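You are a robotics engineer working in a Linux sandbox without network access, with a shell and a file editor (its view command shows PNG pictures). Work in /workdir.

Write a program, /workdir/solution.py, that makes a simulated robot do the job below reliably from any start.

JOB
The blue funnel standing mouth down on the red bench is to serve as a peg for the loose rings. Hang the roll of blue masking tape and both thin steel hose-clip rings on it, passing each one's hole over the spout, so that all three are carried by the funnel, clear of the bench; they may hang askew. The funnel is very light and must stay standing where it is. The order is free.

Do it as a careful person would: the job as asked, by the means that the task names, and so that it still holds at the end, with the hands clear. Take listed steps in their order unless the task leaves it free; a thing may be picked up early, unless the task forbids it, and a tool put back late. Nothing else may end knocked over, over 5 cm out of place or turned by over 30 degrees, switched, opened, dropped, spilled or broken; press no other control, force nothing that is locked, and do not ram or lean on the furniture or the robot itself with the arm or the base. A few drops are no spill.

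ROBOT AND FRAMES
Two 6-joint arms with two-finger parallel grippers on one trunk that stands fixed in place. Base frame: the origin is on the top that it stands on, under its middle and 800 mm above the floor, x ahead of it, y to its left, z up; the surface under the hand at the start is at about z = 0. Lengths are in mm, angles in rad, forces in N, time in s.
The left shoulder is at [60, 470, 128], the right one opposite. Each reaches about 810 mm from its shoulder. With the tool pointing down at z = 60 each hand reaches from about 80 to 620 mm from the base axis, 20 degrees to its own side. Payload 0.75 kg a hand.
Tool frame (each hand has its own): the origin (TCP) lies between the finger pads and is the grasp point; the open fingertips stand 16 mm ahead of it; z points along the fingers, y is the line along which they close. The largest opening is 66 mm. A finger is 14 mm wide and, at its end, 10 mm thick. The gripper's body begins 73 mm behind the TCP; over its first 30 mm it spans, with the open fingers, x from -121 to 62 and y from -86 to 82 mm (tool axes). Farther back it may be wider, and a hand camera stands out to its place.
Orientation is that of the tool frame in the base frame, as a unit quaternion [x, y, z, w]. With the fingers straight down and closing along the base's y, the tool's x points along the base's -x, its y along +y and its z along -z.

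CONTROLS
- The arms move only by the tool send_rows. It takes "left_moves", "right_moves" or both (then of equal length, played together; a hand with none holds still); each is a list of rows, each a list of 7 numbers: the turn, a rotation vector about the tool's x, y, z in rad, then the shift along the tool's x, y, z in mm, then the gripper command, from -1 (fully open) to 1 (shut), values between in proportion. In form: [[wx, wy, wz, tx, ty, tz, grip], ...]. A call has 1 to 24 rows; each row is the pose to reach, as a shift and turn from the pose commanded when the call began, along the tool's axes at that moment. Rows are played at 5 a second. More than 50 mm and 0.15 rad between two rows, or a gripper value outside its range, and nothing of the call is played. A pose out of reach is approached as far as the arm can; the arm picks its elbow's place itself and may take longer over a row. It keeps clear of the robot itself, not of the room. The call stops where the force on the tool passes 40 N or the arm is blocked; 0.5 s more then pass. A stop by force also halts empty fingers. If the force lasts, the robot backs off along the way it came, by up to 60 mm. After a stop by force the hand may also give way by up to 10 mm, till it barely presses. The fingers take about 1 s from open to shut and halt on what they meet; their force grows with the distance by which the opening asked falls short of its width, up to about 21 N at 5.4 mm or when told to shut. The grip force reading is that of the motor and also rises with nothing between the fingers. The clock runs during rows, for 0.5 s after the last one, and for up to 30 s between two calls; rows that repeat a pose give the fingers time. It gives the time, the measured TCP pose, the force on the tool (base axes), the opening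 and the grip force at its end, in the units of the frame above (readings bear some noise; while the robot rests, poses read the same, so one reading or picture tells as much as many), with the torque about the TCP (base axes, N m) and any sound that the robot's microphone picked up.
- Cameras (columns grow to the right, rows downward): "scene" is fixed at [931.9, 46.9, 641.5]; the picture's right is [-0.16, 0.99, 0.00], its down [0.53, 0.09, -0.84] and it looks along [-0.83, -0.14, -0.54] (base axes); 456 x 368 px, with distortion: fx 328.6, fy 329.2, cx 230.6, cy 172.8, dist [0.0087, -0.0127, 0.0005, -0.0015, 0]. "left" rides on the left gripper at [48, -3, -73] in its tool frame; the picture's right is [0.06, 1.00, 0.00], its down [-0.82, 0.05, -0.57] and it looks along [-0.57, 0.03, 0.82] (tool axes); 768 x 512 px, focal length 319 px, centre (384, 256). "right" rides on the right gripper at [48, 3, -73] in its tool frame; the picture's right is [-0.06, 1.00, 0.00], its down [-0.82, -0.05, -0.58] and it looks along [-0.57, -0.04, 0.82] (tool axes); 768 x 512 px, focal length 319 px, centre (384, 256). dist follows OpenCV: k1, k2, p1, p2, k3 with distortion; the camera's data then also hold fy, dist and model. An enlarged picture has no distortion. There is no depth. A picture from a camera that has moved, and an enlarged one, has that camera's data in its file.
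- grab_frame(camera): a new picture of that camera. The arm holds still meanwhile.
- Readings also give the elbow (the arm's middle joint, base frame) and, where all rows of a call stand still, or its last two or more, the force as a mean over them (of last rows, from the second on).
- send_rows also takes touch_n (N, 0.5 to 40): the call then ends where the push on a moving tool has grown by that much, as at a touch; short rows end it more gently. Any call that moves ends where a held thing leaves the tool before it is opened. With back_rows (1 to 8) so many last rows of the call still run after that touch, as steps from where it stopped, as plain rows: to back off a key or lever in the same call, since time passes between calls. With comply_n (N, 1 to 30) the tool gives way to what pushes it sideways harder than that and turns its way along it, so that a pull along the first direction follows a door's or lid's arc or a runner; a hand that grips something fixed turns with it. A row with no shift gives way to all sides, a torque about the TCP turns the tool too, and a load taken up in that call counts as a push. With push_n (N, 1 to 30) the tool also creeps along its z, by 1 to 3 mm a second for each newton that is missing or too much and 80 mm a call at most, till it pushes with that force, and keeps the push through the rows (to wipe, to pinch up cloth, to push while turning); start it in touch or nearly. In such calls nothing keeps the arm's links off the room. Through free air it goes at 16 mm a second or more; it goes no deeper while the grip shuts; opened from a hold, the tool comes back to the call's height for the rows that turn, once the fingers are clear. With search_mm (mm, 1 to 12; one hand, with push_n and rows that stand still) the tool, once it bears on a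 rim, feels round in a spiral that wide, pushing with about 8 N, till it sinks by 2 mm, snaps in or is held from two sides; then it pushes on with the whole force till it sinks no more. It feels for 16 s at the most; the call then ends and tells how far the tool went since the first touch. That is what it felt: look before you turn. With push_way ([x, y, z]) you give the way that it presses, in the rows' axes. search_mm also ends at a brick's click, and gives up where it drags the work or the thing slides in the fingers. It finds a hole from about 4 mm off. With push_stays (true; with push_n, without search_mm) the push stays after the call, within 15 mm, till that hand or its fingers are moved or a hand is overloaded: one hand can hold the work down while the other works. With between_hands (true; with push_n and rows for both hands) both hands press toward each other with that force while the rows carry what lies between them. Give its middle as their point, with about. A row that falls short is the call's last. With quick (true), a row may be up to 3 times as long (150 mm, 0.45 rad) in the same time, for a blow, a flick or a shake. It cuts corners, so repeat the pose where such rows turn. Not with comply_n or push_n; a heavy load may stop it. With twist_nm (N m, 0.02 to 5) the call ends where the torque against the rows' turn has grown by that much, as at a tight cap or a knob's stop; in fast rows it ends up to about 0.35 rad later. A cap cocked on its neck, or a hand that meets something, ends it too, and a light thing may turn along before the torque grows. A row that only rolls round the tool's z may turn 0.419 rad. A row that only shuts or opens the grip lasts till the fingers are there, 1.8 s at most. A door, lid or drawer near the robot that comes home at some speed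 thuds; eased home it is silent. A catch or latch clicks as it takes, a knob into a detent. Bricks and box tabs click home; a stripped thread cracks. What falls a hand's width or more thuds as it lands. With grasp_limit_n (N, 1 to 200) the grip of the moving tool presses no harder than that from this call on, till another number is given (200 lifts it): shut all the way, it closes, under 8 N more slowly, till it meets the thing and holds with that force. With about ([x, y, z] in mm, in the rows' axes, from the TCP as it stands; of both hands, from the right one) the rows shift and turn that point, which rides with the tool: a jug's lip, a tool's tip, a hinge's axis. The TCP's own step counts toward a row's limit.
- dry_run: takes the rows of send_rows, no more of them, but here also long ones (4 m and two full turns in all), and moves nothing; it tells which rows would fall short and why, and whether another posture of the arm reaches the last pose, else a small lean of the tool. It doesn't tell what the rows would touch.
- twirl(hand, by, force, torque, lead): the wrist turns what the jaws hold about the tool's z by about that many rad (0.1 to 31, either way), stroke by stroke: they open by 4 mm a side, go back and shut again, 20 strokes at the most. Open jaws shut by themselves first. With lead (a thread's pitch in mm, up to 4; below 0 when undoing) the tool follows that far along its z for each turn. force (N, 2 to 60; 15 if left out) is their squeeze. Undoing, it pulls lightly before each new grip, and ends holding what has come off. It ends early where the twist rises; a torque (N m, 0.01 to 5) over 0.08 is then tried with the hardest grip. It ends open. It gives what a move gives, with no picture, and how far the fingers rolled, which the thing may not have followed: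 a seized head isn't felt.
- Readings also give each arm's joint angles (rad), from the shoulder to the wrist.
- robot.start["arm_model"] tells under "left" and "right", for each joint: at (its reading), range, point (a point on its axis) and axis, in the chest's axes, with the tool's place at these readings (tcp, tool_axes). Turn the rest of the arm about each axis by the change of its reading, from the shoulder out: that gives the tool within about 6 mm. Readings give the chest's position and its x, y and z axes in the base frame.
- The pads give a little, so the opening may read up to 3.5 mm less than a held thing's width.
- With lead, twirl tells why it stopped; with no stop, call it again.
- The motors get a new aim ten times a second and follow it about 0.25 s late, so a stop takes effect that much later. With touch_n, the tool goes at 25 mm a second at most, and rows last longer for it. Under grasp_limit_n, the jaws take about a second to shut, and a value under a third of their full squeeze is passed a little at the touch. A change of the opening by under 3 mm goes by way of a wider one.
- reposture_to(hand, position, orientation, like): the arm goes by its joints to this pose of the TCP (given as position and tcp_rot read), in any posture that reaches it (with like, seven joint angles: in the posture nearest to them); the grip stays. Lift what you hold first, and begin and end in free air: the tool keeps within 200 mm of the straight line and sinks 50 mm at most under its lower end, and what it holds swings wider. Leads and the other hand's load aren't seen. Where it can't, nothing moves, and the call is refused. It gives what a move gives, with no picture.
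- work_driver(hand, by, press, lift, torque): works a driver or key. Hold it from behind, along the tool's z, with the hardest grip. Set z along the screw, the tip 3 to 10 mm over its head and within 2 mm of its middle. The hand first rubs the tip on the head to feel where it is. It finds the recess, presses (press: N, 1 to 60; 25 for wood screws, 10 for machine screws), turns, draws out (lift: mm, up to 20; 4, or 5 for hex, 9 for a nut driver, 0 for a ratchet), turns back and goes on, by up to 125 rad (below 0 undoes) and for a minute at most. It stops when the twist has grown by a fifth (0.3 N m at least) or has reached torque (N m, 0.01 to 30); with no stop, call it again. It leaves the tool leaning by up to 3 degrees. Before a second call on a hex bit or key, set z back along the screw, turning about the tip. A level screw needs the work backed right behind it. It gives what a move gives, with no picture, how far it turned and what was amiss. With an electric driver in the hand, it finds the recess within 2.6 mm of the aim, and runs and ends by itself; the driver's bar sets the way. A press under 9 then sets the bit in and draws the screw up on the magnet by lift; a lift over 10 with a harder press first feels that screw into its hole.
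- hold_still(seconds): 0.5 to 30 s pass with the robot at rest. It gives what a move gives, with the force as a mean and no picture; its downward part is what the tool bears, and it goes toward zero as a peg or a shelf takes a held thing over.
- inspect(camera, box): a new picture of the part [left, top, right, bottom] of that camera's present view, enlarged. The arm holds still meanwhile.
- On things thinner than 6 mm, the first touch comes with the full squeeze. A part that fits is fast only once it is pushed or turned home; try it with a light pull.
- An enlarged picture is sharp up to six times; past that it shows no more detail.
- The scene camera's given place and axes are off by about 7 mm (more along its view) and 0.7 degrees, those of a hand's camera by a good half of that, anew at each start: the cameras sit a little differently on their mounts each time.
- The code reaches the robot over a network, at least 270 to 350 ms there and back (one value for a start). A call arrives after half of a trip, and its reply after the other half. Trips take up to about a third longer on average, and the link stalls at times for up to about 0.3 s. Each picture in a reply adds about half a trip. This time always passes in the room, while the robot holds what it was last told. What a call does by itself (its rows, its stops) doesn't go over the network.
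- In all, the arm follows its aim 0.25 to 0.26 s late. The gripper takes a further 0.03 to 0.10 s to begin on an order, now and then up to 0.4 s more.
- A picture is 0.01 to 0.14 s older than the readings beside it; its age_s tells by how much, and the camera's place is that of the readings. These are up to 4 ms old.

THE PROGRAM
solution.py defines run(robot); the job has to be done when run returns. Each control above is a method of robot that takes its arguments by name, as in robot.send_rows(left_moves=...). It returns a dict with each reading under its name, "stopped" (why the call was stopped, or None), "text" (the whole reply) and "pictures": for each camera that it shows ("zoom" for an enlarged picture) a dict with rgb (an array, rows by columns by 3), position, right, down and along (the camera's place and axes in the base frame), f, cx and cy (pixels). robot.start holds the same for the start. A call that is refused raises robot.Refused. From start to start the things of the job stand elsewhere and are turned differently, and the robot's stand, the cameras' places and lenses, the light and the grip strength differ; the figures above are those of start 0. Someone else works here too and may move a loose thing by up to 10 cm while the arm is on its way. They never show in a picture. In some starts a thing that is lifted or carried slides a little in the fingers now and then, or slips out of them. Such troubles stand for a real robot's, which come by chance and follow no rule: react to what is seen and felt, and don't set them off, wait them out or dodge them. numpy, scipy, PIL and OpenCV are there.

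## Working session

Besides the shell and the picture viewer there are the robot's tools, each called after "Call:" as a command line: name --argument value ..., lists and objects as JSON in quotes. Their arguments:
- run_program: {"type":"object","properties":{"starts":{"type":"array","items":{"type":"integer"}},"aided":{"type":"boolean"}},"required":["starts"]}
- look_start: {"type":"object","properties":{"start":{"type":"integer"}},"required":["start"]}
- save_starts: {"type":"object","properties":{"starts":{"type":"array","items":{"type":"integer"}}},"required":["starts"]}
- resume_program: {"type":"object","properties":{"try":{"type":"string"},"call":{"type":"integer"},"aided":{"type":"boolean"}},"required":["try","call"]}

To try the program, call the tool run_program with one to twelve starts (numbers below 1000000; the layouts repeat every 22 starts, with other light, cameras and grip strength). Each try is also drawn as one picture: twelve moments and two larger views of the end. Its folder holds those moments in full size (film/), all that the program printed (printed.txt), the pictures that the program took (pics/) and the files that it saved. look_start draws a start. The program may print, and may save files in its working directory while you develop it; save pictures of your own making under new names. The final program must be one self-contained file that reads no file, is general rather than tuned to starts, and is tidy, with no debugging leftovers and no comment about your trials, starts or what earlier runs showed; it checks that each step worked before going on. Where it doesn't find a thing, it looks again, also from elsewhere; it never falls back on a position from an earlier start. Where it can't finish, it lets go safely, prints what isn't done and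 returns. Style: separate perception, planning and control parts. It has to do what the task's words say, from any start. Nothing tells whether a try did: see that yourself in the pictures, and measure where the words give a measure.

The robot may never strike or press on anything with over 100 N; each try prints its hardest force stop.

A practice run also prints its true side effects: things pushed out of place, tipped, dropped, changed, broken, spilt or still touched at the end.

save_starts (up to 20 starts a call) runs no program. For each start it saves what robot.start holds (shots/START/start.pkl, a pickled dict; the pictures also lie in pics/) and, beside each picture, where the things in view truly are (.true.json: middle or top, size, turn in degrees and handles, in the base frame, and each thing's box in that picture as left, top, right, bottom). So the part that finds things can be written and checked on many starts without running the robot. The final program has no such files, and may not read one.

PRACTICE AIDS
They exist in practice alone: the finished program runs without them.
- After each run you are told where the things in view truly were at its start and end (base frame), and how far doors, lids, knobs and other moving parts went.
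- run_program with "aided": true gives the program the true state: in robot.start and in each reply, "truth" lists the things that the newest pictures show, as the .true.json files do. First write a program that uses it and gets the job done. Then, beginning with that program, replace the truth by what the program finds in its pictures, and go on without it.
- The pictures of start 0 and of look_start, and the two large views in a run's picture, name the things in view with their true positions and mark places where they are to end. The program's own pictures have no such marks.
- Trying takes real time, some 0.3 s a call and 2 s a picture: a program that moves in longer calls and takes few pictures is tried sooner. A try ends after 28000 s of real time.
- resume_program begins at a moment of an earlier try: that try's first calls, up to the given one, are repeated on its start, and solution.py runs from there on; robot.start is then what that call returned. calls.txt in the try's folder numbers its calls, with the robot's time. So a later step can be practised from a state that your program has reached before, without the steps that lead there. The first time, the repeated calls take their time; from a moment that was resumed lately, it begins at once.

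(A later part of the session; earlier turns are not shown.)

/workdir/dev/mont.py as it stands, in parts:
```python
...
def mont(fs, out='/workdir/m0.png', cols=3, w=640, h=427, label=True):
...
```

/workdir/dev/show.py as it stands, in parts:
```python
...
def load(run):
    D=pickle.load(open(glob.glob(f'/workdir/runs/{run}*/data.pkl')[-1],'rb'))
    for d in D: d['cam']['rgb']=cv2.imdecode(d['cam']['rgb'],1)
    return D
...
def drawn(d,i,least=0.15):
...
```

```bash
cd /workdir; for f in runs/047*/log.txt; do echo == $f; sed -n '/> draw_out/,$p' $f | grep -v "^     err\| dry \|^> \|look " | cut -c1-150; done
```

```text
== runs/047_start10/log.txt
  #15 rows l n=3 d=[0. 0. 0.] t=60.2 p=[216.1   3.1 228.7] w=0.0 F=[ 0. -0.  1.] 
< choose_grasp yaw -0.14 pitch -0.30 off 0 room 4 [18.5 57.1  0. ] cpu 6.8
  #17 rows l n=24 d=[436.5 138.9  -2.5] t=73.0 p=[216.  447.2 125. ] w=0.0 F=[-1. -2.  6.] 
     fit clip s=0.72 at [158.7 451.9   2.6] tilt [ 2.2 -1.4] | in tool [ 19.9  -1.2 133. ] [14.1 -1.9]
< choose_grasp yaw -0.20 pitch -0.42 off 0 room 10 [-18.5 -57.1   0. ] cpu 2.9
  #21 rows l n=4 d=[-23.5 -12.2  -2.4] t=80.3 p=[234.6 432.3 117. ] w=0.0 F=[-9.  3. -3.] 
     fit clip s=0.70 at [159.5 451.8   3.7] tilt [ 2.3 -0.8] | in tool [ 19.    2.8 136.1] [23.2  0.6]
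  #23 rows l n=8 d=[ 2.7  2.5 69.6] t=85.1 p=[206.3 441.   59.5] w=0.0 F=[ 1. -2.  6.] 
     fit clip s=0.70 at [159.3 450.7   3.1] tilt [ 1.  -0.7] | in tool [17.9 -0.4 71.7] [24.2  0. ]
  #25 rows l n=4 d=[ 4.6 -1.1 20.5] t=89.3 p=[191.4 443.9  40.3] w=0.0 F=[11. -1. -2.] 
     fit clip s=0.57 at [159.1 449.9   2.6] tilt [ 0.9 -0.2] | in tool [13.4 -0.7 48. ] [23.4  0.2]
  #27 rows l n=4 d=[ 5.1 -1.1 25.5] t=92.3 p=[180.8 444.5  24.7] w=0.0 F=[ 9. -3. 27.] 
      truth hose clip [ 20. 204.   6.] t0 [154. 447.   7.] t3
     fit clip s=0.61 at [158.6 449.5   2.4] tilt [ 2.8 -1.8] | in tool [11.4  0.5 29.5] [20.4 -1.2]
     is_reached off -3.4 -0.0 -5.3
  #30 rows l n=2 d=[ 0.6 -1.  -5.3] t=95.9 p=[179.8 444.7  25.4] w=0.0 F=[11. -2.  0.] 
      truth hose clip [ 20. 204.   6.] t0 [154. 447.   6.] t0
  #32 rows l n=3 d=[-2.7 -0.1  2.9] t=97.7 p=[182.5 443.8  24.6] w=0.0 F=[-4.  2. 17.] 
      truth hose clip [ 20. 204.   6.] t0 [156. 446.  12.] t15
      truth hose clip [ 20. 204.   6.] t0 [156. 446.  13.] t17
     fit clip s=0.69 at [160.7 449.4   7.5] tilt [-4.9 -6.8] | in tool [12.6  1.  25.3] [27.8 -6.5]
     is_reached off -5.5 -0.9 2.3
     is_reached off -5.5 -0.9 2.3
  #34 rows l n=2 d=[ 0.9  0.  -1.8] t=101.7 p=[182.1 443.7  24.6] w=0.0 F=[-0. -2.  7.] 
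      truth hose clip [ 20. 204.   6.] t0 [156. 446.  15.] t23
  #35 rows l n=17 d=[ -0.6 -61.1  -1. ] t=106.0 p=[166.1 387.9  23.7] w=0.0 F=[-6.  8.  9.] 
      truth hose clip [ 20. 204.   6.] t0 [139. 394.  17.] t29
  #36 rows l n=13 d=[  0.9   1.7 -95.4] t=109.5 p=[204.3 377.4 104.5] w=0.0 F=[-0. -1. -9.] 
      truth hose clip [ 20. 204.   6.] t0 [136. 393.   6.] t0
  #37 rows l n=9 d=[ 42.    2.3 -86.1] t=112.2 p=[205.1 378.1 199.6] w=0.0 F=[-0. -1. -7.] 
  #38 rows l n=3 d=[0. 0. 0.] t=115.3 p=[205.1 378.4 199.6] w=65.5 F=[1. 0. 0.] 
< let_go  cpu 0.1
     fit clip s=0.79 at [142.5 399.1   3.2] tilt [ 2.  -1.5] | in tool [-26.5   2.9 205.5] [22.8  0.3]
< draw_out  cpu 29.1
PRINT drawn to [142.5 399.1   3.2]
  #40 rows l n=9 d=[ -67.6   36.  -139.7] t=120.7 p=[325.6 387.2 302.5] w=65.5 F=[-9.  2. -8.] 
END t 120.7 mount [-4.6 -3.5  4.7]
== runs/047_start16/log.txt
  #13 rows l n=20 d=[ 302.7  220.9 -156.9] t=73.9 p=[324.7 385.6 302. ] w=66.1 F=[12. -4.  6.] 
  #14 rows r n=10 d=[127.2  53.6 -36.9] t=76.8 p=[ 274.3 -415.9  239.3] w=66.0 F=[12.  1.  2.] 
  #16 rows r n=12 d=[ 33.4 131.8  29.9] t=84.1 p=[ 197.1 -298.7  228.8] w=66.0 F=[7. 7. 4.] 
  #18 rows r n=10 d=[ 25.1 116.9  14.3] t=92.0 p=[  85.  -251.2  228.8] w=66.0 F=[-0. -6. -5.] 
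     fit clip s=0.30 at [278.5 -67.4  -8.3] tilt [-0.6  7.4] | in tool [-295.2 -167.7  110.4] [21.1  0.9]
     fit clip s=0.30 at [ 297.8 -365.3   21.5] tilt [ 3.7 -9.7] | in tool [ -24.  -222.1  226.4] [35.2 -5.3]
  #22 rows r n=9 d=[-50.6 -31.6 -73.5] t=105.4 p=[ 123.7 -178.3  269.8] w=66.0 F=[ -3. -10.  -6.] 
     fit funnel s=0.79 at [190.6  51.8  -8.4] tilt [1.  0.3] | in tool [-265.4  -14.5  254.1] [ 5.2 -1.3]
     fit clip s=0.89 at [75.7 20.4  2.7] tilt [ 1.9 -2.1] | in tool [-209.7   91.2  247.8] [ 7.3 -2.7]
     fit clip s=0.50 at [360.4  71.5  26.8] tilt [-1.7 -2.4] | in tool [-316.8 -176.6  214.8] [8.4 0.8]
     fit clip s=0.33 at [ 301.5 -165.2   -0.1] tilt [0.2 0.1] | in tool [ -76.8 -168.7  265.6] [ 5.6 -0.5]
  #26 rows r n=17 d=[-60.8 -76.1  -5.6] t=116.5 p=[ 212.3 -133.2  269.3] w=66.0 F=[-4. -5. -2.] 
     fit funnel s=0.62 at [195.4  57.8  -5.8] tilt [ 1.3 -0.7] | in tool [-68.3 187.4 270.3] [ 4.9 -1. ]
     fit clip s=0.60 at [81.5 30.   0.3] tilt [ 1.7 -4.9] | in tool [ 48.7 194.1 276.4] [ 5.7 -5.1]
     fit clip s=0.34 at [287.7 -58.7   4.9] tilt [-1.8 11.1] | in tool [-121.1   49.   253.9] [ 4.3 11.2]
     fit clip s=0.30 at [ 302.3 -165.7    2.6] tilt [-0.2  3.8] | in tool [-104.   -57.6  257.9] [5.  3.8]
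     fit clip s=0.31 at [382.5  95.   18.1] tilt [-3.8 -7.2] | in tool [-254.6  168.3  226.9] [11.6 -5.7]
  #31 rows r n=16 d=[-43.1 122.2  36.2] t=129.0 p=[215.4  -5.2 228.6] w=66.0 F=[ -6. -15.  -6.] 
     fit funnel s=0.79 at [199.   49.6  -6.2] tilt [ 0.7 -1.1] | in tool [ 11.   37.5 238.5] [-13.  -2.]
     fit tape s=0.74 at [217.4 245.4  -5.1] tilt [-0.1 -1.5] | in tool [-175.4   81.9  282.9] [-12.3  -1.3]
     fit clip s=0.34 at [408.8 389.7  -2.6] tilt [-8.4  2.2] | in tool [-367.   -54.1  330.1] [-13.1   7.8]
     fit clip s=0.38 at [395.2 101.2  -6.1] tilt [ 2.6 -3.6] | in tool [ -96.  -132.4  267.9] [-11.2  -4.6]
< survey  cpu 34.9
  #35 rows r n=7 d=[ 7.4 69.5 29.1] t=138.6 p=[149.5  19.3 197.9] w=66.0 F=[ -3. -21.  -8.] 
     fit spout at [210.3  54.3 105.7] | in tool [-45.6 -52.4  92.8]
     fit clip s=0.96 at [88.4 22.3  1.6] tilt [ 2.3 -2.8] | in tool [  7.7  62.1 196.6] [ 2.5 -3. ]
< look_with_funnel  cpu 3.0
  #38 rows r n=3 d=[0. 0. 0.] t=144.8 p=[149.4  19.3 197.3] w=0.0 F=[ -2. -10.  -3.] 
< choose_grasp yaw -0.30 pitch -0.15 off 0 room 16 [ 18.5 -57.1   0. ] cpu 15.3
  #40 rows r n=24 d=[25.8 44.3  9.5] t=166.2 p=[103.2   4.8 176.1] w=0.0 F=[ 3. 18.  4.] 
  #41 rows r n=4 d=[-11.6  -0.1  66.6] t=167.9 p=[104.1   2.9 124.9] w=0.0 F=[1. 2. 5.] 
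     fit clip s=0.90 at [90.6 21.2  1. ] tilt [ 3.  -1.2] | in tool [ -0.4  14.5 125.1] [ 5.3 -0.8]
< choose_grasp yaw -0.31 pitch -0.15 off 0 room 16 [ 18.5 -57.1   0. ] cpu 15.0
  #45 rows r n=2 d=[-5.2 10.3 -5.1] t=186.9 p=[110.6   8.3 124.7] w=0.0 F=[ -4. -14.  -1.] 
     fit clip s=0.90 at [91.  21.2  1.4] tilt [ 4.2 -1. ] | in tool [ -3.2   5.9 125.9] [7.4 0.8]
  #47 rows r n=8 d=[-4.9 -4.  69. ] t=190.3 p=[103.6  11.3  60.2] w=0.0 F=[-0.  2.  5.] 
     fit clip s=0.58 at [93.5 19.9  0.2] tilt [ 2.2 -1.5] | in tool [-1.6  5.5 61.4] [10.1 -1.2]
  #49 rows r n=4 d=[-0.3 -2.4 24.4] t=193.4 p=[97.  10.5 35.8] w=0.0 F=[1. 3. 6.] 
  #50 rows r n=2 d=[  8.9   6.8 -18. ] t=194.6 p=[94.2 12.4 36.9] w=0.0 F=[ 0. -3. -5.] 
     fit clip s=0.38 at [94.1 18.9  0.4] tilt [-0.2 -0.8] | in tool [-5.4  5.4 36.9] [10.8 -0.1]
  #52 rows r n=3 d=[-7.3 -9.1 39.2] t=197.0 p=[90.4 11.9 15.1] w=0.0 F=[0. 2. 5.] 
  #53 rows r n=2 d=[  7.5   6.4 -18. ] t=198.3 p=[88.  13.4 16.6] w=0.0 F=[-2. -5. -5.] 
  #54 rows r n=2 d=[ 1.3  0.7 -2.5] t=199.6 p=[86.5 14.3 17.5] w=0.0 F=[ 1.  8. -4.] 
PRINT setback the hose clip is not where it was
  #56 rows r n=13 d=[ -2.2   0.5 -90.5] t=203.7 p=[100.6   9.5 103.1] w=0.0 F=[-1.  0. -8.] 
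      truth hose clip [91. 19.  6.] t0 [112. 271.   6.] t0
  #57 rows r n=9 d=[ 11.    0.8 -95.9] t=206.4 p=[102.9   9.3 201.7] w=0.0 F=[ 0. -1. -7.] 
  #58 rows r n=3 d=[0. 0. 0.] t=208.6 p=[102.9   8.8 204.2] w=65.5 F=[-1.  0. -6.] 
< let_go  cpu 0.1
  #59 rows r n=22 d=[-308.3 -309.1 -147.7] t=214.0 p=[ 322.5 -389.4  306.1] w=65.5 F=[10.  4.  6.] 
END t 214.0 mount [-2.3 -4.5 -5.5]
== runs/047_start21/log.txt
  #16 rows l n=3 d=[0. 0. 0.] t=69.8 p=[216.3   2.7 228.8] w=0.0 F=[ 0. -2.  2.] 
< choose_grasp yaw -1.57 pitch -0.55 off 0 room 6 [-18.5 -57.1   0. ] cpu 15.1
  #18 rows l n=19 d=[352.  -55.6  32.2] t=90.0 p=[ 58.8 299.5 111.6] w=0.0 F=[-1. -1.  6.] 
     fit clip s=0.51 at [ 61.4 375.9   8.4] tilt [ 3.4 -0.9] | in tool [ 11.9   3.2 127.8] [29.   3.2]
< choose_grasp yaw -1.49 pitch -0.55 off 0 room 6 [-18.5 -57.1   0. ] cpu 15.3
  #22 rows l n=3 d=[ -7.5  22.2 -14.9] t=110.2 p=[ 81.5 287.9 116.4] w=0.0 F=[-2. 10. -3.] 
     fit clip s=0.57 at [ 61.3 375.5   9.2] tilt [ 3.2 -1.4] | in tool [ 17.   -7.4 139. ] [29.4  0.1]
  #24 rows l n=8 d=[ 0.1 -1.7 70.2] t=115.5 p=[ 74.9 321.2  60.6] w=0.0 F=[ 2. -2.  6.] 
      truth hose clip [ 24. 163.   6.] t0 [  2. 382.   6.] t0
PRINT setback the hose clip is not where it was
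  #26 rows l n=13 d=[ -1.6   1.6 -94.7] t=119.8 p=[ 83.3 271.9 135.1] w=0.0 F=[-2.  9. -4.] 
  #27 rows l n=6 d=[ 38.1  -3.6 -56. ] t=121.9 p=[ 83.8 272.2 198.5] w=0.0 F=[-0.  0. -8.] 
  #28 rows l n=3 d=[0. 0. 0.] t=124.7 p=[ 83.8 272.1 198.7] w=66.1 F=[ 0.  1. -0.] 
< let_go  cpu 0.1
  #29 rows l n=20 d=[142.1 247.9 -47.7] t=129.6 p=[328.9 387.2 301.2] w=66.1 F=[ 0. -2. -5.] 
END t 129.6 mount [ 0.  -1.7 -0.6]
```

```bash
cd /workdir; for s in 10 16; do grep " look .*zoom" runs/047_start$s/log.txt | tail -6 | tr '\n' ' '; echo; done; cat > /tmp/m.py <<'E'
import sys; sys.path.insert(0,'/workdir/dev')
from show import *
ims=[]
for run,n0,n1 in (('047_start10',-4,-1),('047_start16',-3,None)):
    D=load(run); idx=list(range(len(D)))[n0:n1]
    ims+=[drawn(D[i],i,0.15) for i in idx]
mont(ims,cols=3,w=600,h=400)
E
cd dev; python3 /tmp/m.py
```

```text
  #22 look 10 zoom   #24 look 11 zoom   #26 look 12 zoom   #28 look 13 zoom   #33 look 14 zoom   #39 look 15 zoom 
  #37 look 22 zoom   #43 look 24 zoom   #46 look 25 zoom   #48 look 26 zoom   #51 look 27 zoom   #55 look 28 zoom 
```

View /workdir/m0.png

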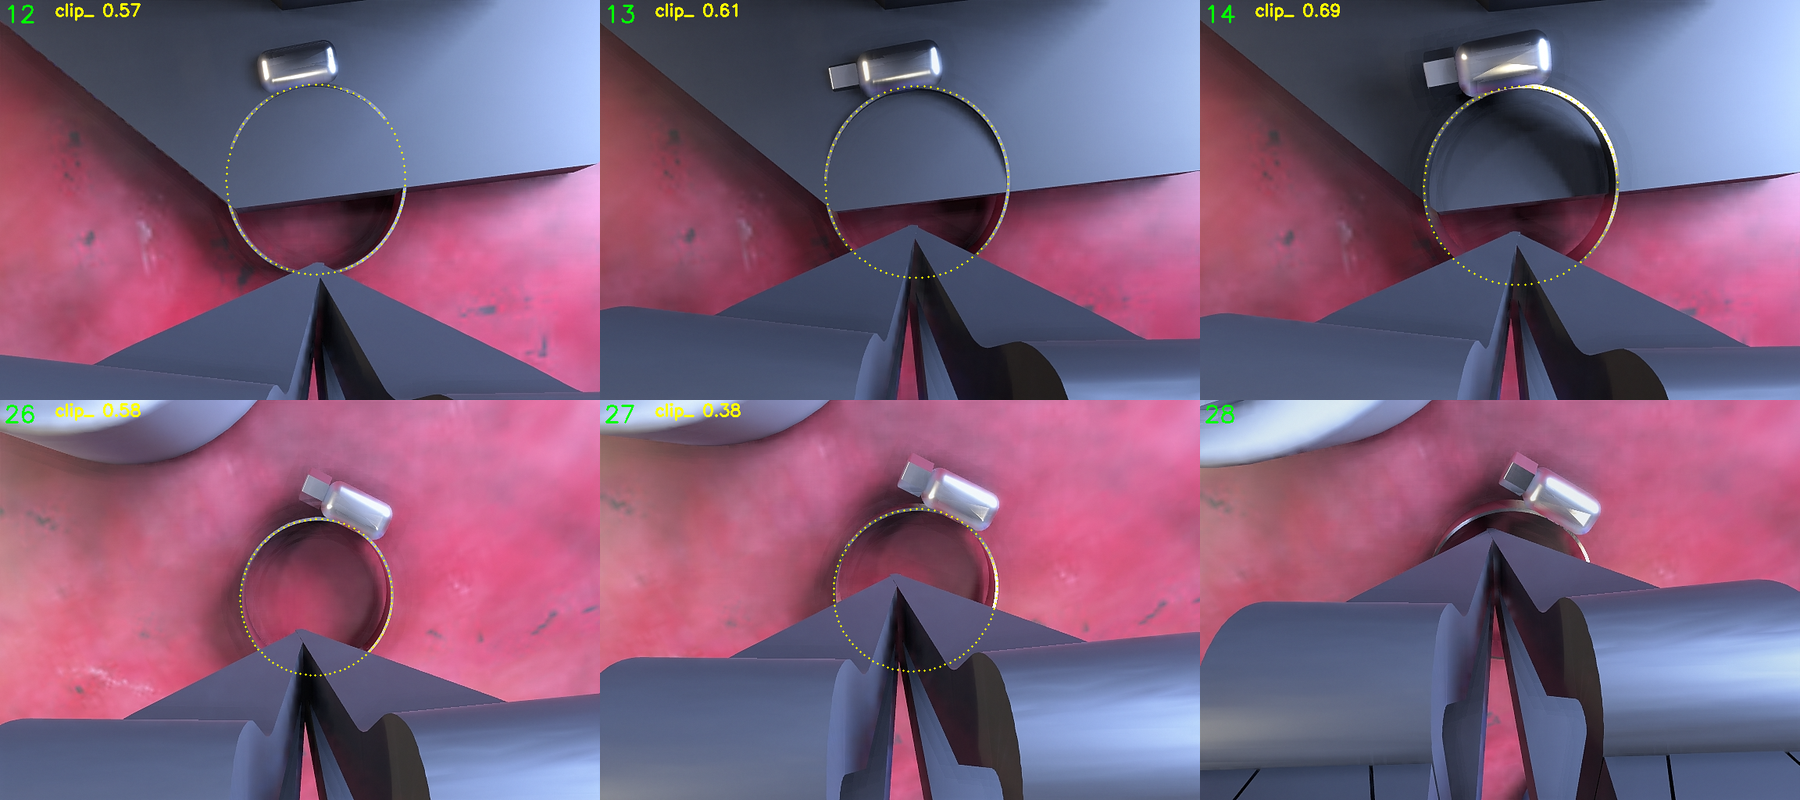

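```bash
cd /workdir/dev; ls; wc -l parts/*.py; cat parts/50_job.py
```

```text
build.sh
common.py
e1.py
e2.py
e3.py
e4.py
e5.py
e6.py
ed.py
ev.py
exp_base.py
exp_side.py
heldnew.py
holds.py
hook.py
lib0.py
mi.py
mm.py
mont.py
mounts.pkl
parts
parts_017
parts_030
parts_032
parts_042
parts_044
pfit.py
show.py
spouts.pkl
spouts2.pkl
spouts2a.pkl
summ.py
t1.py
t10.py
t11.py
t12.py
t13.py
t14.py
t15.py
t2.py
t20.py
t21.py
t22.py
t23.py
t24.py
t25.py
t26.py
t27.py
t28.py
t29.py
t2b.py
t3.py
t30.py
t31.py
t32.py
t33.py
t34.py
t35.py
t36.py
t37.py
t38.py
t39.py
t4.py
t40.py
t41.py
t42.py
t43.py
t44.py
t45.py
t46.py
t47.py
t48.py
t5.py
t5b.py
t6.py
t7.py
t8.py
t9.py
tilt.py
unused.py
v1.py
v2.py
v3.py
v4.py
v5.py
x_byfunnel.py
x_chord.py
x_guard.py
x_guard2.py
x_hook.py
x_lag.py
x_resumed.py
x_stand.py
x_stand5.py
x_stand6.py
x_stand71.py
  111 parts/10_basics.py
  424 parts/20_perception.py
  191 parts/25_finding.py
  442 parts/30_planning.py
  181 parts/40_control.py
  520 parts/50_job.py
 1869 total


# =============================================================================
# The job
# =============================================================================

ATTEMPTS = 10                        # for each ring
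APPROACH = ((45, 40), (22, 15), (0, 12))   # stages: (distance short of the grasp, how far off the ring may be)


class Bench:
    """What is known of the things on the bench."""

    def __init__(self, shoulders):
        self.fixtures = fixtures(shoulders)
        self.clutter = ClutterMap()
        self.funnel = None           # the middle of its foot
        self.loose = {TAPE: [], CLIP: []}
        self.hung = {TAPE: 0, CLIP: 0}
        self.pile = np.nan           # how high over the hung tape the top clip lies
        self.misled = []             # places where a ring that had been sighted was not found again
        self.losses = []             # places where a ring got out of the fingers

    @property
    def tip(self):
        return self.funnel + SPOUT_TOP * UP

    def missing(self, kind):
        return kind.wanted - self.hung[kind]

    def note_spout(self, view, slack):
        """Places the funnel by its spout's tip, if that shows within slack of where it was."""
        tip, eye = find_spout(view, self.tip, slack), view.camera.place
        if tip is not None:
            self.funnel = (eye + (tip - eye) * (eye[2] - SPOUT_TOP) / (eye[2] - tip[2])) * FLAT
        return tip is not None

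    def on_funnel(self, ring):
        return self.funnel is not None and level_distance(ring.place, self.funnel) < 55

    def believes(self, ring):
        """Each sighting that was not borne out calls for a clearer one at that place, and a ring
        can stand on its edge only near where it fell."""
        doubts = sum(level_distance(place, ring.place) < 40 for place in self.misled)
        least = min(0.65 + 0.1 * doubts, 0.85) if ring.tilted else min(0.42 + 0.04 * doubts, 0.5)
        possible = not ring.tilted or any(level_distance(place, ring.place) < 200 for place in self.losses)
        return possible and ring.support > least and not self.on_funnel(ring)

    def recall(self, kind, ring):
        """The known rings that are this one."""
        return [other for other in self.loose[kind] if level_distance(other.place, ring.place) < 40]

    def forget(self, kind, ring):
        self.loose[kind] = [other for other in self.loose[kind] if other not in self.recall(kind, ring)]

    def remember(self, kind, ring):
        ring = best_of([ring, *self.recall(kind, ring)])
        self.forget(kind, ring)
        self.loose[kind].append(ring)

    def foreseen(self):
        """The bench as it will be with the tape and a clip on the funnel."""
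        later = copy(self)
        later.loose, later.hung = {TAPE: [], CLIP: self.loose[CLIP]}, {TAPE: 1, CLIP: 1}
        return later

    def obstacles(self, place, radius):
        """All but the thing that stands at this place."""
        solids = [(self.funnel, FUNNEL, FIRM), (self.funnel, FUNNEL_TAB, 1.0)]
        solids += [(self.funnel, kind.hung_shape, FIRM) for kind, count in self.hung.items() if count]
        solids += [(ring.place * FLAT, ((kind.outer, 0.0), (kind.outer, kind.height)), FIRM if kind is TAPE else 2.0)
                   for kind, rings in self.loose.items() for ring in rings]
        solids = [solid for solid in solids if level_distance(solid[0], place) > 20]
        return Obstacles(self.fixtures + solids, self.clutter, place, radius)


class Job:
    """Hangs the rings one after the other; after any setback it lets go and starts that ring anew."""

    def __init__(self, robot):
        self.hands = [Hand(robot, side) for side in ("left", "right")]
        self.hand = self.hands[0]
        self.bench = Bench([hand.shoulder for hand in self.hands])
        self.finders = [(kind, kind.find) for kind in (TAPE, CLIP)]
        self.hold = None             # the ring in the fingers
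        self.taken_from = None       # the tool's pose when it took that ring
        self.count_due = False       # whether a ring may have come onto the funnel since it was inspected
        self.shallow_holds = 0       # how many rings were laid down again for being held by their edge
        self.failed = []             # (place, yaw) of the grasps that did not get their ring

    # ---- searching ----------------------------------------------------------

    def look_closely(self, kind, ring, slack):
        """The ring in an enlarged picture, if it is within slack of where it was."""
        find = find_standing_clips if ring.tilted else kind.find
        found = find(self.hand.look(ring.place, kind.outer + slack + 10), ring.place, slack)
        return best_of(other for other in found if level_distance(other.place, ring.place) < slack)

    def scan(self):
        """Notes what the hand sees from where it is; doubtful rings get a closer look."""
        bench, view = self.bench, self.hand.look()
        bench.clutter.add(view)
        funnel = find_funnel(view, view.bench_point(), 300)
        if funnel:
            bench.funnel = funnel.place * FLAT
        elif bench.funnel is not None:
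            bench.note_spout(view, 40)
        for kind, find in (finder for finder in self.finders if bench.missing(finder[0])):
            for ring in find(view, view.bench_point(), 260):
                if ring.support < 0.65 and not bench.on_funnel(ring) and not bench.recall(kind, ring):
                    ring = self.look_closely(kind, ring, 15)
                if ring and bench.believes(ring):
                    bench.remember(kind, ring)
        return view

    def survey(self, lookouts, enough=lambda: False):
        hand, views = self.hand, []
        for lookout in lookouts:
            if not enough():
                hand.travel(station(hand.shoulder, *lookout))
                views.append(self.scan())
        return views

    def use(self, hand):
        """Works with this hand from now on. At its first use it surveys its side of the bench."""
        if hand is not self.hand:
            self.park()
            self.hand = hand
        if hand.mount_error is None:
            hand.mount_error = mount_error(self.survey(LOOKOUTS)[::-1], hand.pose, hand.opening)

    def hands_in_turn(self):
        return sorted(self.hands, key=lambda hand: hand is not self.hand)

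    def search(self, enough):
        """Looks from here, then from all lookouts of both hands, until enough() holds."""
        if not enough():
            self.scan()
        for hand in self.hands_in_turn():
            if not enough():
                surveyed = hand.mount_error is not None
                self.use(hand)
                self.survey(LOOKOUTS[::-1] * surveyed + MORE_LOOKOUTS, enough)
        return enough()

    def widen_search(self, kind):
        """From now on, looks also for clips that have come to rest on their edge; tells whether that is new."""
        new = kind is CLIP and bool(self.bench.losses) and (CLIP, find_standing_clips) not in self.finders
        if new:
            self.finders.append((CLIP, find_standing_clips))
        return new

    def funnel_views(self):
        """Pictures from above that show the spout, taken one by one as they are asked for."""
        bench = self.bench
        for hand in self.hands_in_turn():
            for pose in overlooks(hand.shoulder, bench.tip):
                self.use(hand)
                hand.travel(pose)
                view = hand.look(bench.tip - 50 * UP, 80)
                if bench.note_spout(view, 40):
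                    yield view
                else:
                    bench.note_spout(hand.look(), 130)

    def inspect_funnel(self, kind):
        """Tells whether one more ring of this kind hangs round the spout. Where a clip hides the
        one that it lies on, it tells by how much the pile has grown."""
        bench, rings = self.bench, None
        self.count_due = False
        for view in self.funnel_views():
            rings = kind.find_hung(view, bench.funnel, bench.hung[kind] + 1)
            tapes = TAPE.find_hung(view, bench.funnel, bench.hung[TAPE] if kind is CLIP else 0)
            pile = max((ring.place[2] - tape.place[2] for ring, tape in product(rings, tapes)), default=np.nan)
            if len(rings) > bench.hung[kind] or pile > bench.pile + 0.6 * CLIP_HEIGHT:
                bench.hung[kind], bench.pile = bench.hung[kind] + 1, pile
                return True
        if rings is None:
            raise Setback("the funnel is not seen standing")
        return False

    # ---- picking ------------------------------------------------------------

    def failures(self, ring):
        """The yaws of the attempts that have failed where this ring lies."""
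        return [yaw for place, yaw in self.failed if level_distance(place, ring.place) < 30]

    def grasps(self, hand, kind, ring):
        """As (cost, grasp); those like one that failed at this place cost more."""
        rank = rank_hooks if kind is HOOKED_CLIP else rank_grasps
        ranked = rank(hand.shoulder, kind, ring, self.bench.obstacles(ring.place * FLAT, kind.outer))
        yaws = [yaw for yaw in self.failures(ring) if yaw is not None]
        return [(cost + sum(3 * crowding(abs(np.sin(grasp.yaw - yaw)), 0.7) for yaw in yaws), grasp)
                for cost, grasp in ranked]

    def choose_hand(self, kind, ring):
        def cost(hand):
            if not overlooks(hand.shoulder, self.bench.tip):
                return np.inf
            return min((cost for cost, _ in self.grasps(hand, kind, ring)), default=1e3) + 1.2 * (hand is not self.hand)

        return min(self.hands, key=cost)

    def choose_grasp(self, kind, ring, near=None):
        """The best grasp that the arm can reach; once at the ring, preferably one near the last."""
        hand = self.hand
        ranked = self.grasps(hand, kind, levelled(hand.pose, ring) if near else ring)
        if near:
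            ranked = [(cost + 0.3 * abs(wrap(grasp.yaw - near.yaw)), grasp) for cost, grasp in ranked]
        for grasp in cheapest(ranked)[:60]:
            goal = grasp.aim(hand.pose, ring) if near else grasp.pose(ring.place * FLAT)
            room = hand.room_at(goal.shifted(2 * UP), hand.way_to(backed_off(goal, HOVER)), np.arange(-12.0, 17.0, 2.0))
            if np.isfinite(room):
                return replace(grasp, room=room)
        self.failed.append((ring.place, None))
        raise Setback(f"there is no way to take the {kind.name}")

    def look_again(self, kind, ring, slack):
        seen = self.look_closely(kind, ring, slack)
        if seen is None:
            self.bench.misled.append(ring.place)
            raise Setback(f"the {kind.name} is not where it was")
        return seen

    def look_with_funnel(self, kind, ring):
        """Finds the ring and the funnel from one pose, so that the gap between them is known well."""
        hand, bench = self.hand, self.bench
        for pose in overlooks(hand.shoulder, (ring.place + bench.tip) / 2):
            hand.travel(pose)
            seen = bench.note_spout(hand.look(), 40) and self.look_closely(kind, ring, 40)
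            if seen:
                bench.funnel = trued(hand.pose, seen, bench.tip) * FLAT
                return levelled(hand.pose, seen)
        return ring

    def hover_over(self, kind, ring):
        """Takes the hand to where its approach begins; gives the grasp, and the ring as seen from there."""
        hand, bench = self.hand, self.bench
        by_funnel = level_distance(ring.place, bench.funnel) < 160
        if by_funnel:
            ring = self.look_with_funnel(kind, ring)
        hand.set_opening(kind.opening)
        grasp = self.choose_grasp(kind, ring)
        hand.travel(backed_off(grasp.pose(ring.place * FLAT), HOVER))
        bench.clutter.add(hand.look())
        seen = self.look_again(kind, ring, 32 if by_funnel else 50)
        if by_funnel:                # the arm's error in this posture shifts both alike
            bench.funnel = bench.funnel + (levelled(hand.pose, seen).place - ring.place) * FLAT
        grasp = self.choose_grasp(kind, seen, near=grasp)
        hover = grasp.stage(hand.shoulder, grasp.aim(hand.pose, seen), HOVER)
        if (separation(hand.pose, hover) > [50, 0.4]).any():
            hand.travel(hover)
        else:
            hand.move(hover)
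        return grasp, seen

    def approach(self, grasp, ring):
        """Comes down round the ring in stages, aiming anew from a picture at each; gives the ring."""
        hand, kind = self.hand, grasp.kind
        for back, slack in APPROACH:
            ring = self.look_again(kind, ring, slack)
            hand.move(grasp.stage(hand.shoulder, grasp.aim(hand.pose, ring), back), step=15, tolerance=2.5 + back / 10)
        for _ in range(2):
            ring = self.look_again(kind, ring, 12)
            goal = grasp.aim(hand.pose, ring)
            if separation(hand.pose, goal)[0] < 3.5 or hand.pressing and grasp.is_reached(hand.pose, ring):
                break
            if grasp.room < ARM_LAG + 4:
                hand.edge_in(goal)
            else:
                hand.move(goal.shifted(4 * UP * hand.pressing), tolerance=2.5)
        if not grasp.is_reached(hand.pose, ring):
            raise Setback(f"the fingers do not get to the {kind.name}")
        hand.ease_off()
        return ring

    def reach_for(self, kind, ring):
        """Brings the better hand's fingers to their place at the ring; gives the grasp and the ring."""
        self.use(self.choose_hand(kind, ring))
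        grasp, ring = self.hover_over(kind, ring)
        self.failed.append((ring.place, grasp.yaw))
        return grasp, self.approach(grasp, ring)

    def draw_out(self, clip):
        """Draws a clip into the open, with the shut fingers in its hole; gives it as it then lies."""
        hook, clip = self.reach_for(HOOKED_CLIP, clip)
        self.hand.move(self.hand.pose.shifted(hook.pull - 2 * UP), step=6)
        self.let_go()
        return self.look_again(CLIP, Sighting(clip.pose.shifted(hook.pull), clip.support), 45)

    def pick(self, kind, ring):
        """Takes the ring off the bench, and checks how it is held. After each two failures at
        one place, a clip is first drawn away from there."""
        self.bench.forget(kind, ring)
        if kind is CLIP and len(self.failures(ring)) % 3 == 2:
            ring = self.draw_out(ring)
        grasp, ring = self.reach_for(kind, ring)
        hand = self.hand
        held = hand.pose.inverse() @ ring.pose
        self.taken_from = hand.pose
        self.hold = Hold(kind, held.shifted([0.0, grasp.offset - held.place[1], 0.0]))
        hand.set_opening(kind.widths[0] - 4)
        hand.move(toward(hand.shoulder, backed_off(hand.pose, 35), min(grasp.room - 15, 0)), step=10)
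        self.check_hold()
        self.failed.pop()
        if self.hold.bite < 3 and self.shallow_holds < 2:
            self.shallow_holds += 1
            raise Setback(f"the {kind.name} is held only by its edge")

    def tip_over(self, clip):
        """Lays a clip that stands on its edge flat, with a stroke of the shut fingers."""
        self.use(self.choose_hand(CLIP, clip))
        hand, bench = self.hand, self.bench
        bench.forget(CLIP, clip)
        strokes = cheapest(rank_strokes(hand.shoulder, clip, bench.obstacles(clip.place * FLAT, CLIP.outer)))
        if not strokes:
            raise Setback("there is no way to tip the standing clip over")
        hand.travel(backed_off(strokes[0][0], HOVER))
        shift = (self.look_again(CLIP, clip, 50).place - clip.place) * FLAT
        bench.misled.append(clip.place)
        hand.set_opening(0.0)
        for pose in (backed_off(strokes[0][0], 45), *strokes[0]):
            hand.move(pose.shifted(shift), step=8)
        self.let_go()

    def holds_something(self):
        return self.hold is not None and self.hold.kind.widths[0] < self.hand.opening < self.hold.kind.widths[1]

    def check_hold(self, view=None):
        """Measures how the ring sits in the fingers now."""
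        hand, kind = self.hand, self.hold.kind
        if not self.holds_something():
            raise Setback(f"the {kind.name} is not in the fingers")
        view = view or hand.look(hand.pose.to_base(self.hold.middle), kind.outer + 15)
        ring = find_held(view, kind.circles, hand.pose @ self.hold.pinch, hand.pose @ self.hold.ring)
        if ring is None:
            raise Setback(f"the {kind.name} is not seen in the fingers")
        self.hold = Hold(kind, hand.pose.inverse() @ ring.pose)

    # ---- hanging ------------------------------------------------------------

    def release_depth(self):
        """How far under the spout's tip the held ring's middle is to be let go."""
        kind = self.hold.kind
        return SPOUT_TOP - seat_height(kind.hole) - kind.height / 2 - kind.drop - CLIP_HEIGHT * self.bench.hung[CLIP]

    def choose_carry(self):
        hand, bench = self.hand, self.bench
        obstacles = bench.obstacles(bench.funnel, TAPE_OUTER + 20)
        for axes in cheapest(rank_carries(hand.shoulder, self.hold, bench.tip, self.release_depth(), obstacles))[:15]:
            high, low = (self.hold.tool_for(axes, bench.tip + rise * UP) for rise in (60, -self.release_depth()))
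            if all(hand.reachable(hand.way_to(high), [low])):
                return axes
        raise Setback(f"the {self.hold.kind.name} cannot be brought over the spout as it is held")

    def vantage(self, axes, tip, height, margin, choice):
        hand = self.hand
        return vantages(hand.shoulder, hand.lens, self.hold, hand.opening, axes, tip, height, margin)[choice]

    def carry_to_spout(self):
        """Takes the ring to where the spout's tip shows below it; gives the tool's axes."""
        hand, bench, misses = self.hand, self.bench, 0
        for _ in range(5):
            axes = self.choose_carry()
            planned = self.hold.askew(axes)
            hand.travel(self.vantage(axes, bench.tip, 50 + self.hold.kind.height / 2, 28, misses), step=30)
            view = hand.look()
            self.check_hold(view)
            if not bench.note_spout(view, 130 if misses else 50):
                misses += 1
            elif self.hold.askew(axes) < planned + 0.15:
                return axes
        raise Setback("the spout is not seen")

    def check_ring_and_spout(self, tip, slack):
        """Measures both in one picture; gives the tip, or None where it does not show."""
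        hand = self.hand
        middle = hand.pose.to_base(self.hold.middle)
        view = hand.look(middle, max(self.hold.kind.outer + 20, level_distance(middle, tip) + slack + 10))
        self.check_hold(view)
        seen = find_spout(view, tip, slack)
        return seen if seen is not None and abs(seen[2] - SPOUT_TOP) < 15 else None

    def close_in(self, axes, tip):
        """Brings the ring close over the tip, to where that shows, and measures both; gives the tip."""
        hand, kind = self.hand, self.hold.kind
        for choice in range(4):
            height = kind.height / 2 + kind.outer * np.sin(self.hold.askew(axes)) + 14
            hand.come_down(self.vantage(axes, tip, height, 18, choice), step=12, tolerance=4)
            seen = self.check_ring_and_spout(tip, 20)
            if seen is not None:
                hand.come_down(self.hold.tool_for(axes, seen + (height - 6) * UP), step=8, tolerance=2.5)
                return seen
        raise Setback("the spout is not where it was")

    def hang(self):
        """Passes the held ring over the spout, lowers it nearly to its seat and lets it go."""
        hand, kind = self.hand, self.hold.kind
        axes = self.carry_to_spout()
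        self.count_due = True
        tip = self.close_in(axes, self.bench.tip)
        hand.move(self.hold.tool_for(axes, tip - (kind.height / 2 + 4) * UP), step=10, tolerance=2.5)
        if hand.pressing:
            raise Setback(f"the {kind.name} meets something on its way over the spout")
        seen = self.check_ring_and_spout(tip, 10)
        tip = tip if seen is None else seen
        if level_distance(hand.pose.to_base(self.hold.middle), tip) > kind.hole - FUNNEL[-1][0]:
            raise Setback(f"the {kind.name} is not round the spout")
        hand.move(self.hold.tool_for(axes, tip - self.release_depth() * UP), step=8)
        self.let_go()

    # ---- letting go ---------------------------------------------------------

    def let_go(self):
        hand = self.hand
        if self.hold:
            hand.set_opening(max(self.hold.kind.letting_go, hand.opening + 6))
            self.hold = None
        hand.rise()
        hand.set_opening(MAX_OPENING)

    def put_down(self):
        """Lays the held ring on a clear spot, and lets it go."""
        hand, hold = self.hand, self.hold
        near = self.taken_from.to_base(hold.middle) * FLAT
        ranked = rank_rests(hand.shoulder, hold, near, self.bench.obstacles(near, hold.kind.outer))
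        rest = cheapest(ranked + [(1e3, self.taken_from)])[0]
        hand.travel(backed_off(rest, HOVER), step=30)
        hand.move(backed_off(rest, 30), step=15)
        hand.move(rest, step=10)
        self.bench.remember(hold.kind, Sighting(upright(rest.to_base(hold.middle) * FLAT), 0.5))
        self.count_due = False
        self.let_go()

    def recover(self):
        """Leaves the hand empty, open and high, whatever it was doing."""
        if self.hold and not self.holds_something():
            self.bench.losses.append(self.hand.pose.place)
        for _ in range(3):
            try:
                return self.put_down() if self.holds_something() else self.let_go()
            except Setback as setback:
                print(f"While letting go: {setback}.")
        return self.let_go()

    def park(self):
        self.hand.travel(station(self.hand.shoulder, *PARKING))

    # ---- the whole job ------------------------------------------------------

    def urgency(self, ring):
        """Rings near the funnel come first, while it is slimmer; those that gave trouble come last."""
        return level_distance(ring.place, self.bench.funnel) + 200 * (len(self.failures(ring)) - ring.support)

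    def hang_next(self, kind):
        """One attempt at hanging a ring of this kind; False if none is missing or to be found."""
        bench = self.bench
        if self.count_due:
            self.inspect_funnel(kind)
        if not bench.missing(kind):
            return False
        if not self.search(lambda: bench.loose[kind]):
            return self.inspect_funnel(kind) or self.widen_search(kind)
        ring = min(bench.loose[kind], key=self.urgency)
        if ring.tilted:
            self.tip_over(ring)
            return True
        self.pick(kind, ring)
        self.hang()
        if not self.inspect_funnel(kind):
            raise Setback(f"the {kind.name} is not seen on the funnel")
        return True

    def hemmed_in(self, ring):
        """Whether this clip would be much harder to take with the other rings on the funnel."""
        now, later = (min(cost for hand in self.hands for cost, _ in
                          rank_grasps(hand.shoulder, CLIP, ring, bench.obstacles(ring.place * FLAT, CLIP.outer)))
                      for bench in (self.bench, self.bench.foreseen()))
        return later > now + 3

    def free_next(self):
        """One attempt at moving a hemmed-in clip to a clear spot; False if there is none."""
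        loose = self.bench.loose
        self.search(lambda: len(loose[CLIP]) >= CLIP.wanted)
        ring = next(filter(self.hemmed_in, loose[CLIP]), None)
        if ring:
            self.pick(CLIP, ring)
            self.put_down()
        return ring is not None

    def repeat(self, attempt, times):
        """Makes the attempt again and again, till it tells that there is nothing left for it."""
        for _ in range(times):
            try:
                if not attempt():
                    break
            except Setback as setback:
                print(f"Trying again: {setback}.")
                self.recover()

    def run(self):
        bench = self.bench
        try:
            self.use(self.hand)
            if self.search(lambda: bench.funnel is not None):
                self.repeat(self.free_next, ATTEMPTS)
                for kind in (TAPE, CLIP):
                    self.repeat(partial(self.hang_next, kind), ATTEMPTS * kind.wanted)
            else:
                print("The funnel was not found.")
            self.park()
        except Setback as setback:
            print(f"Giving up: {setback}.")
        for kind in bench.hung:
            state = "Not done" if bench.missing(kind) else "Done"
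            print(f"{state}: {kind.name}, {bench.hung[kind]} of {kind.wanted} seen hanging on the funnel.")


def run(robot):
    Job(robot).run()
```

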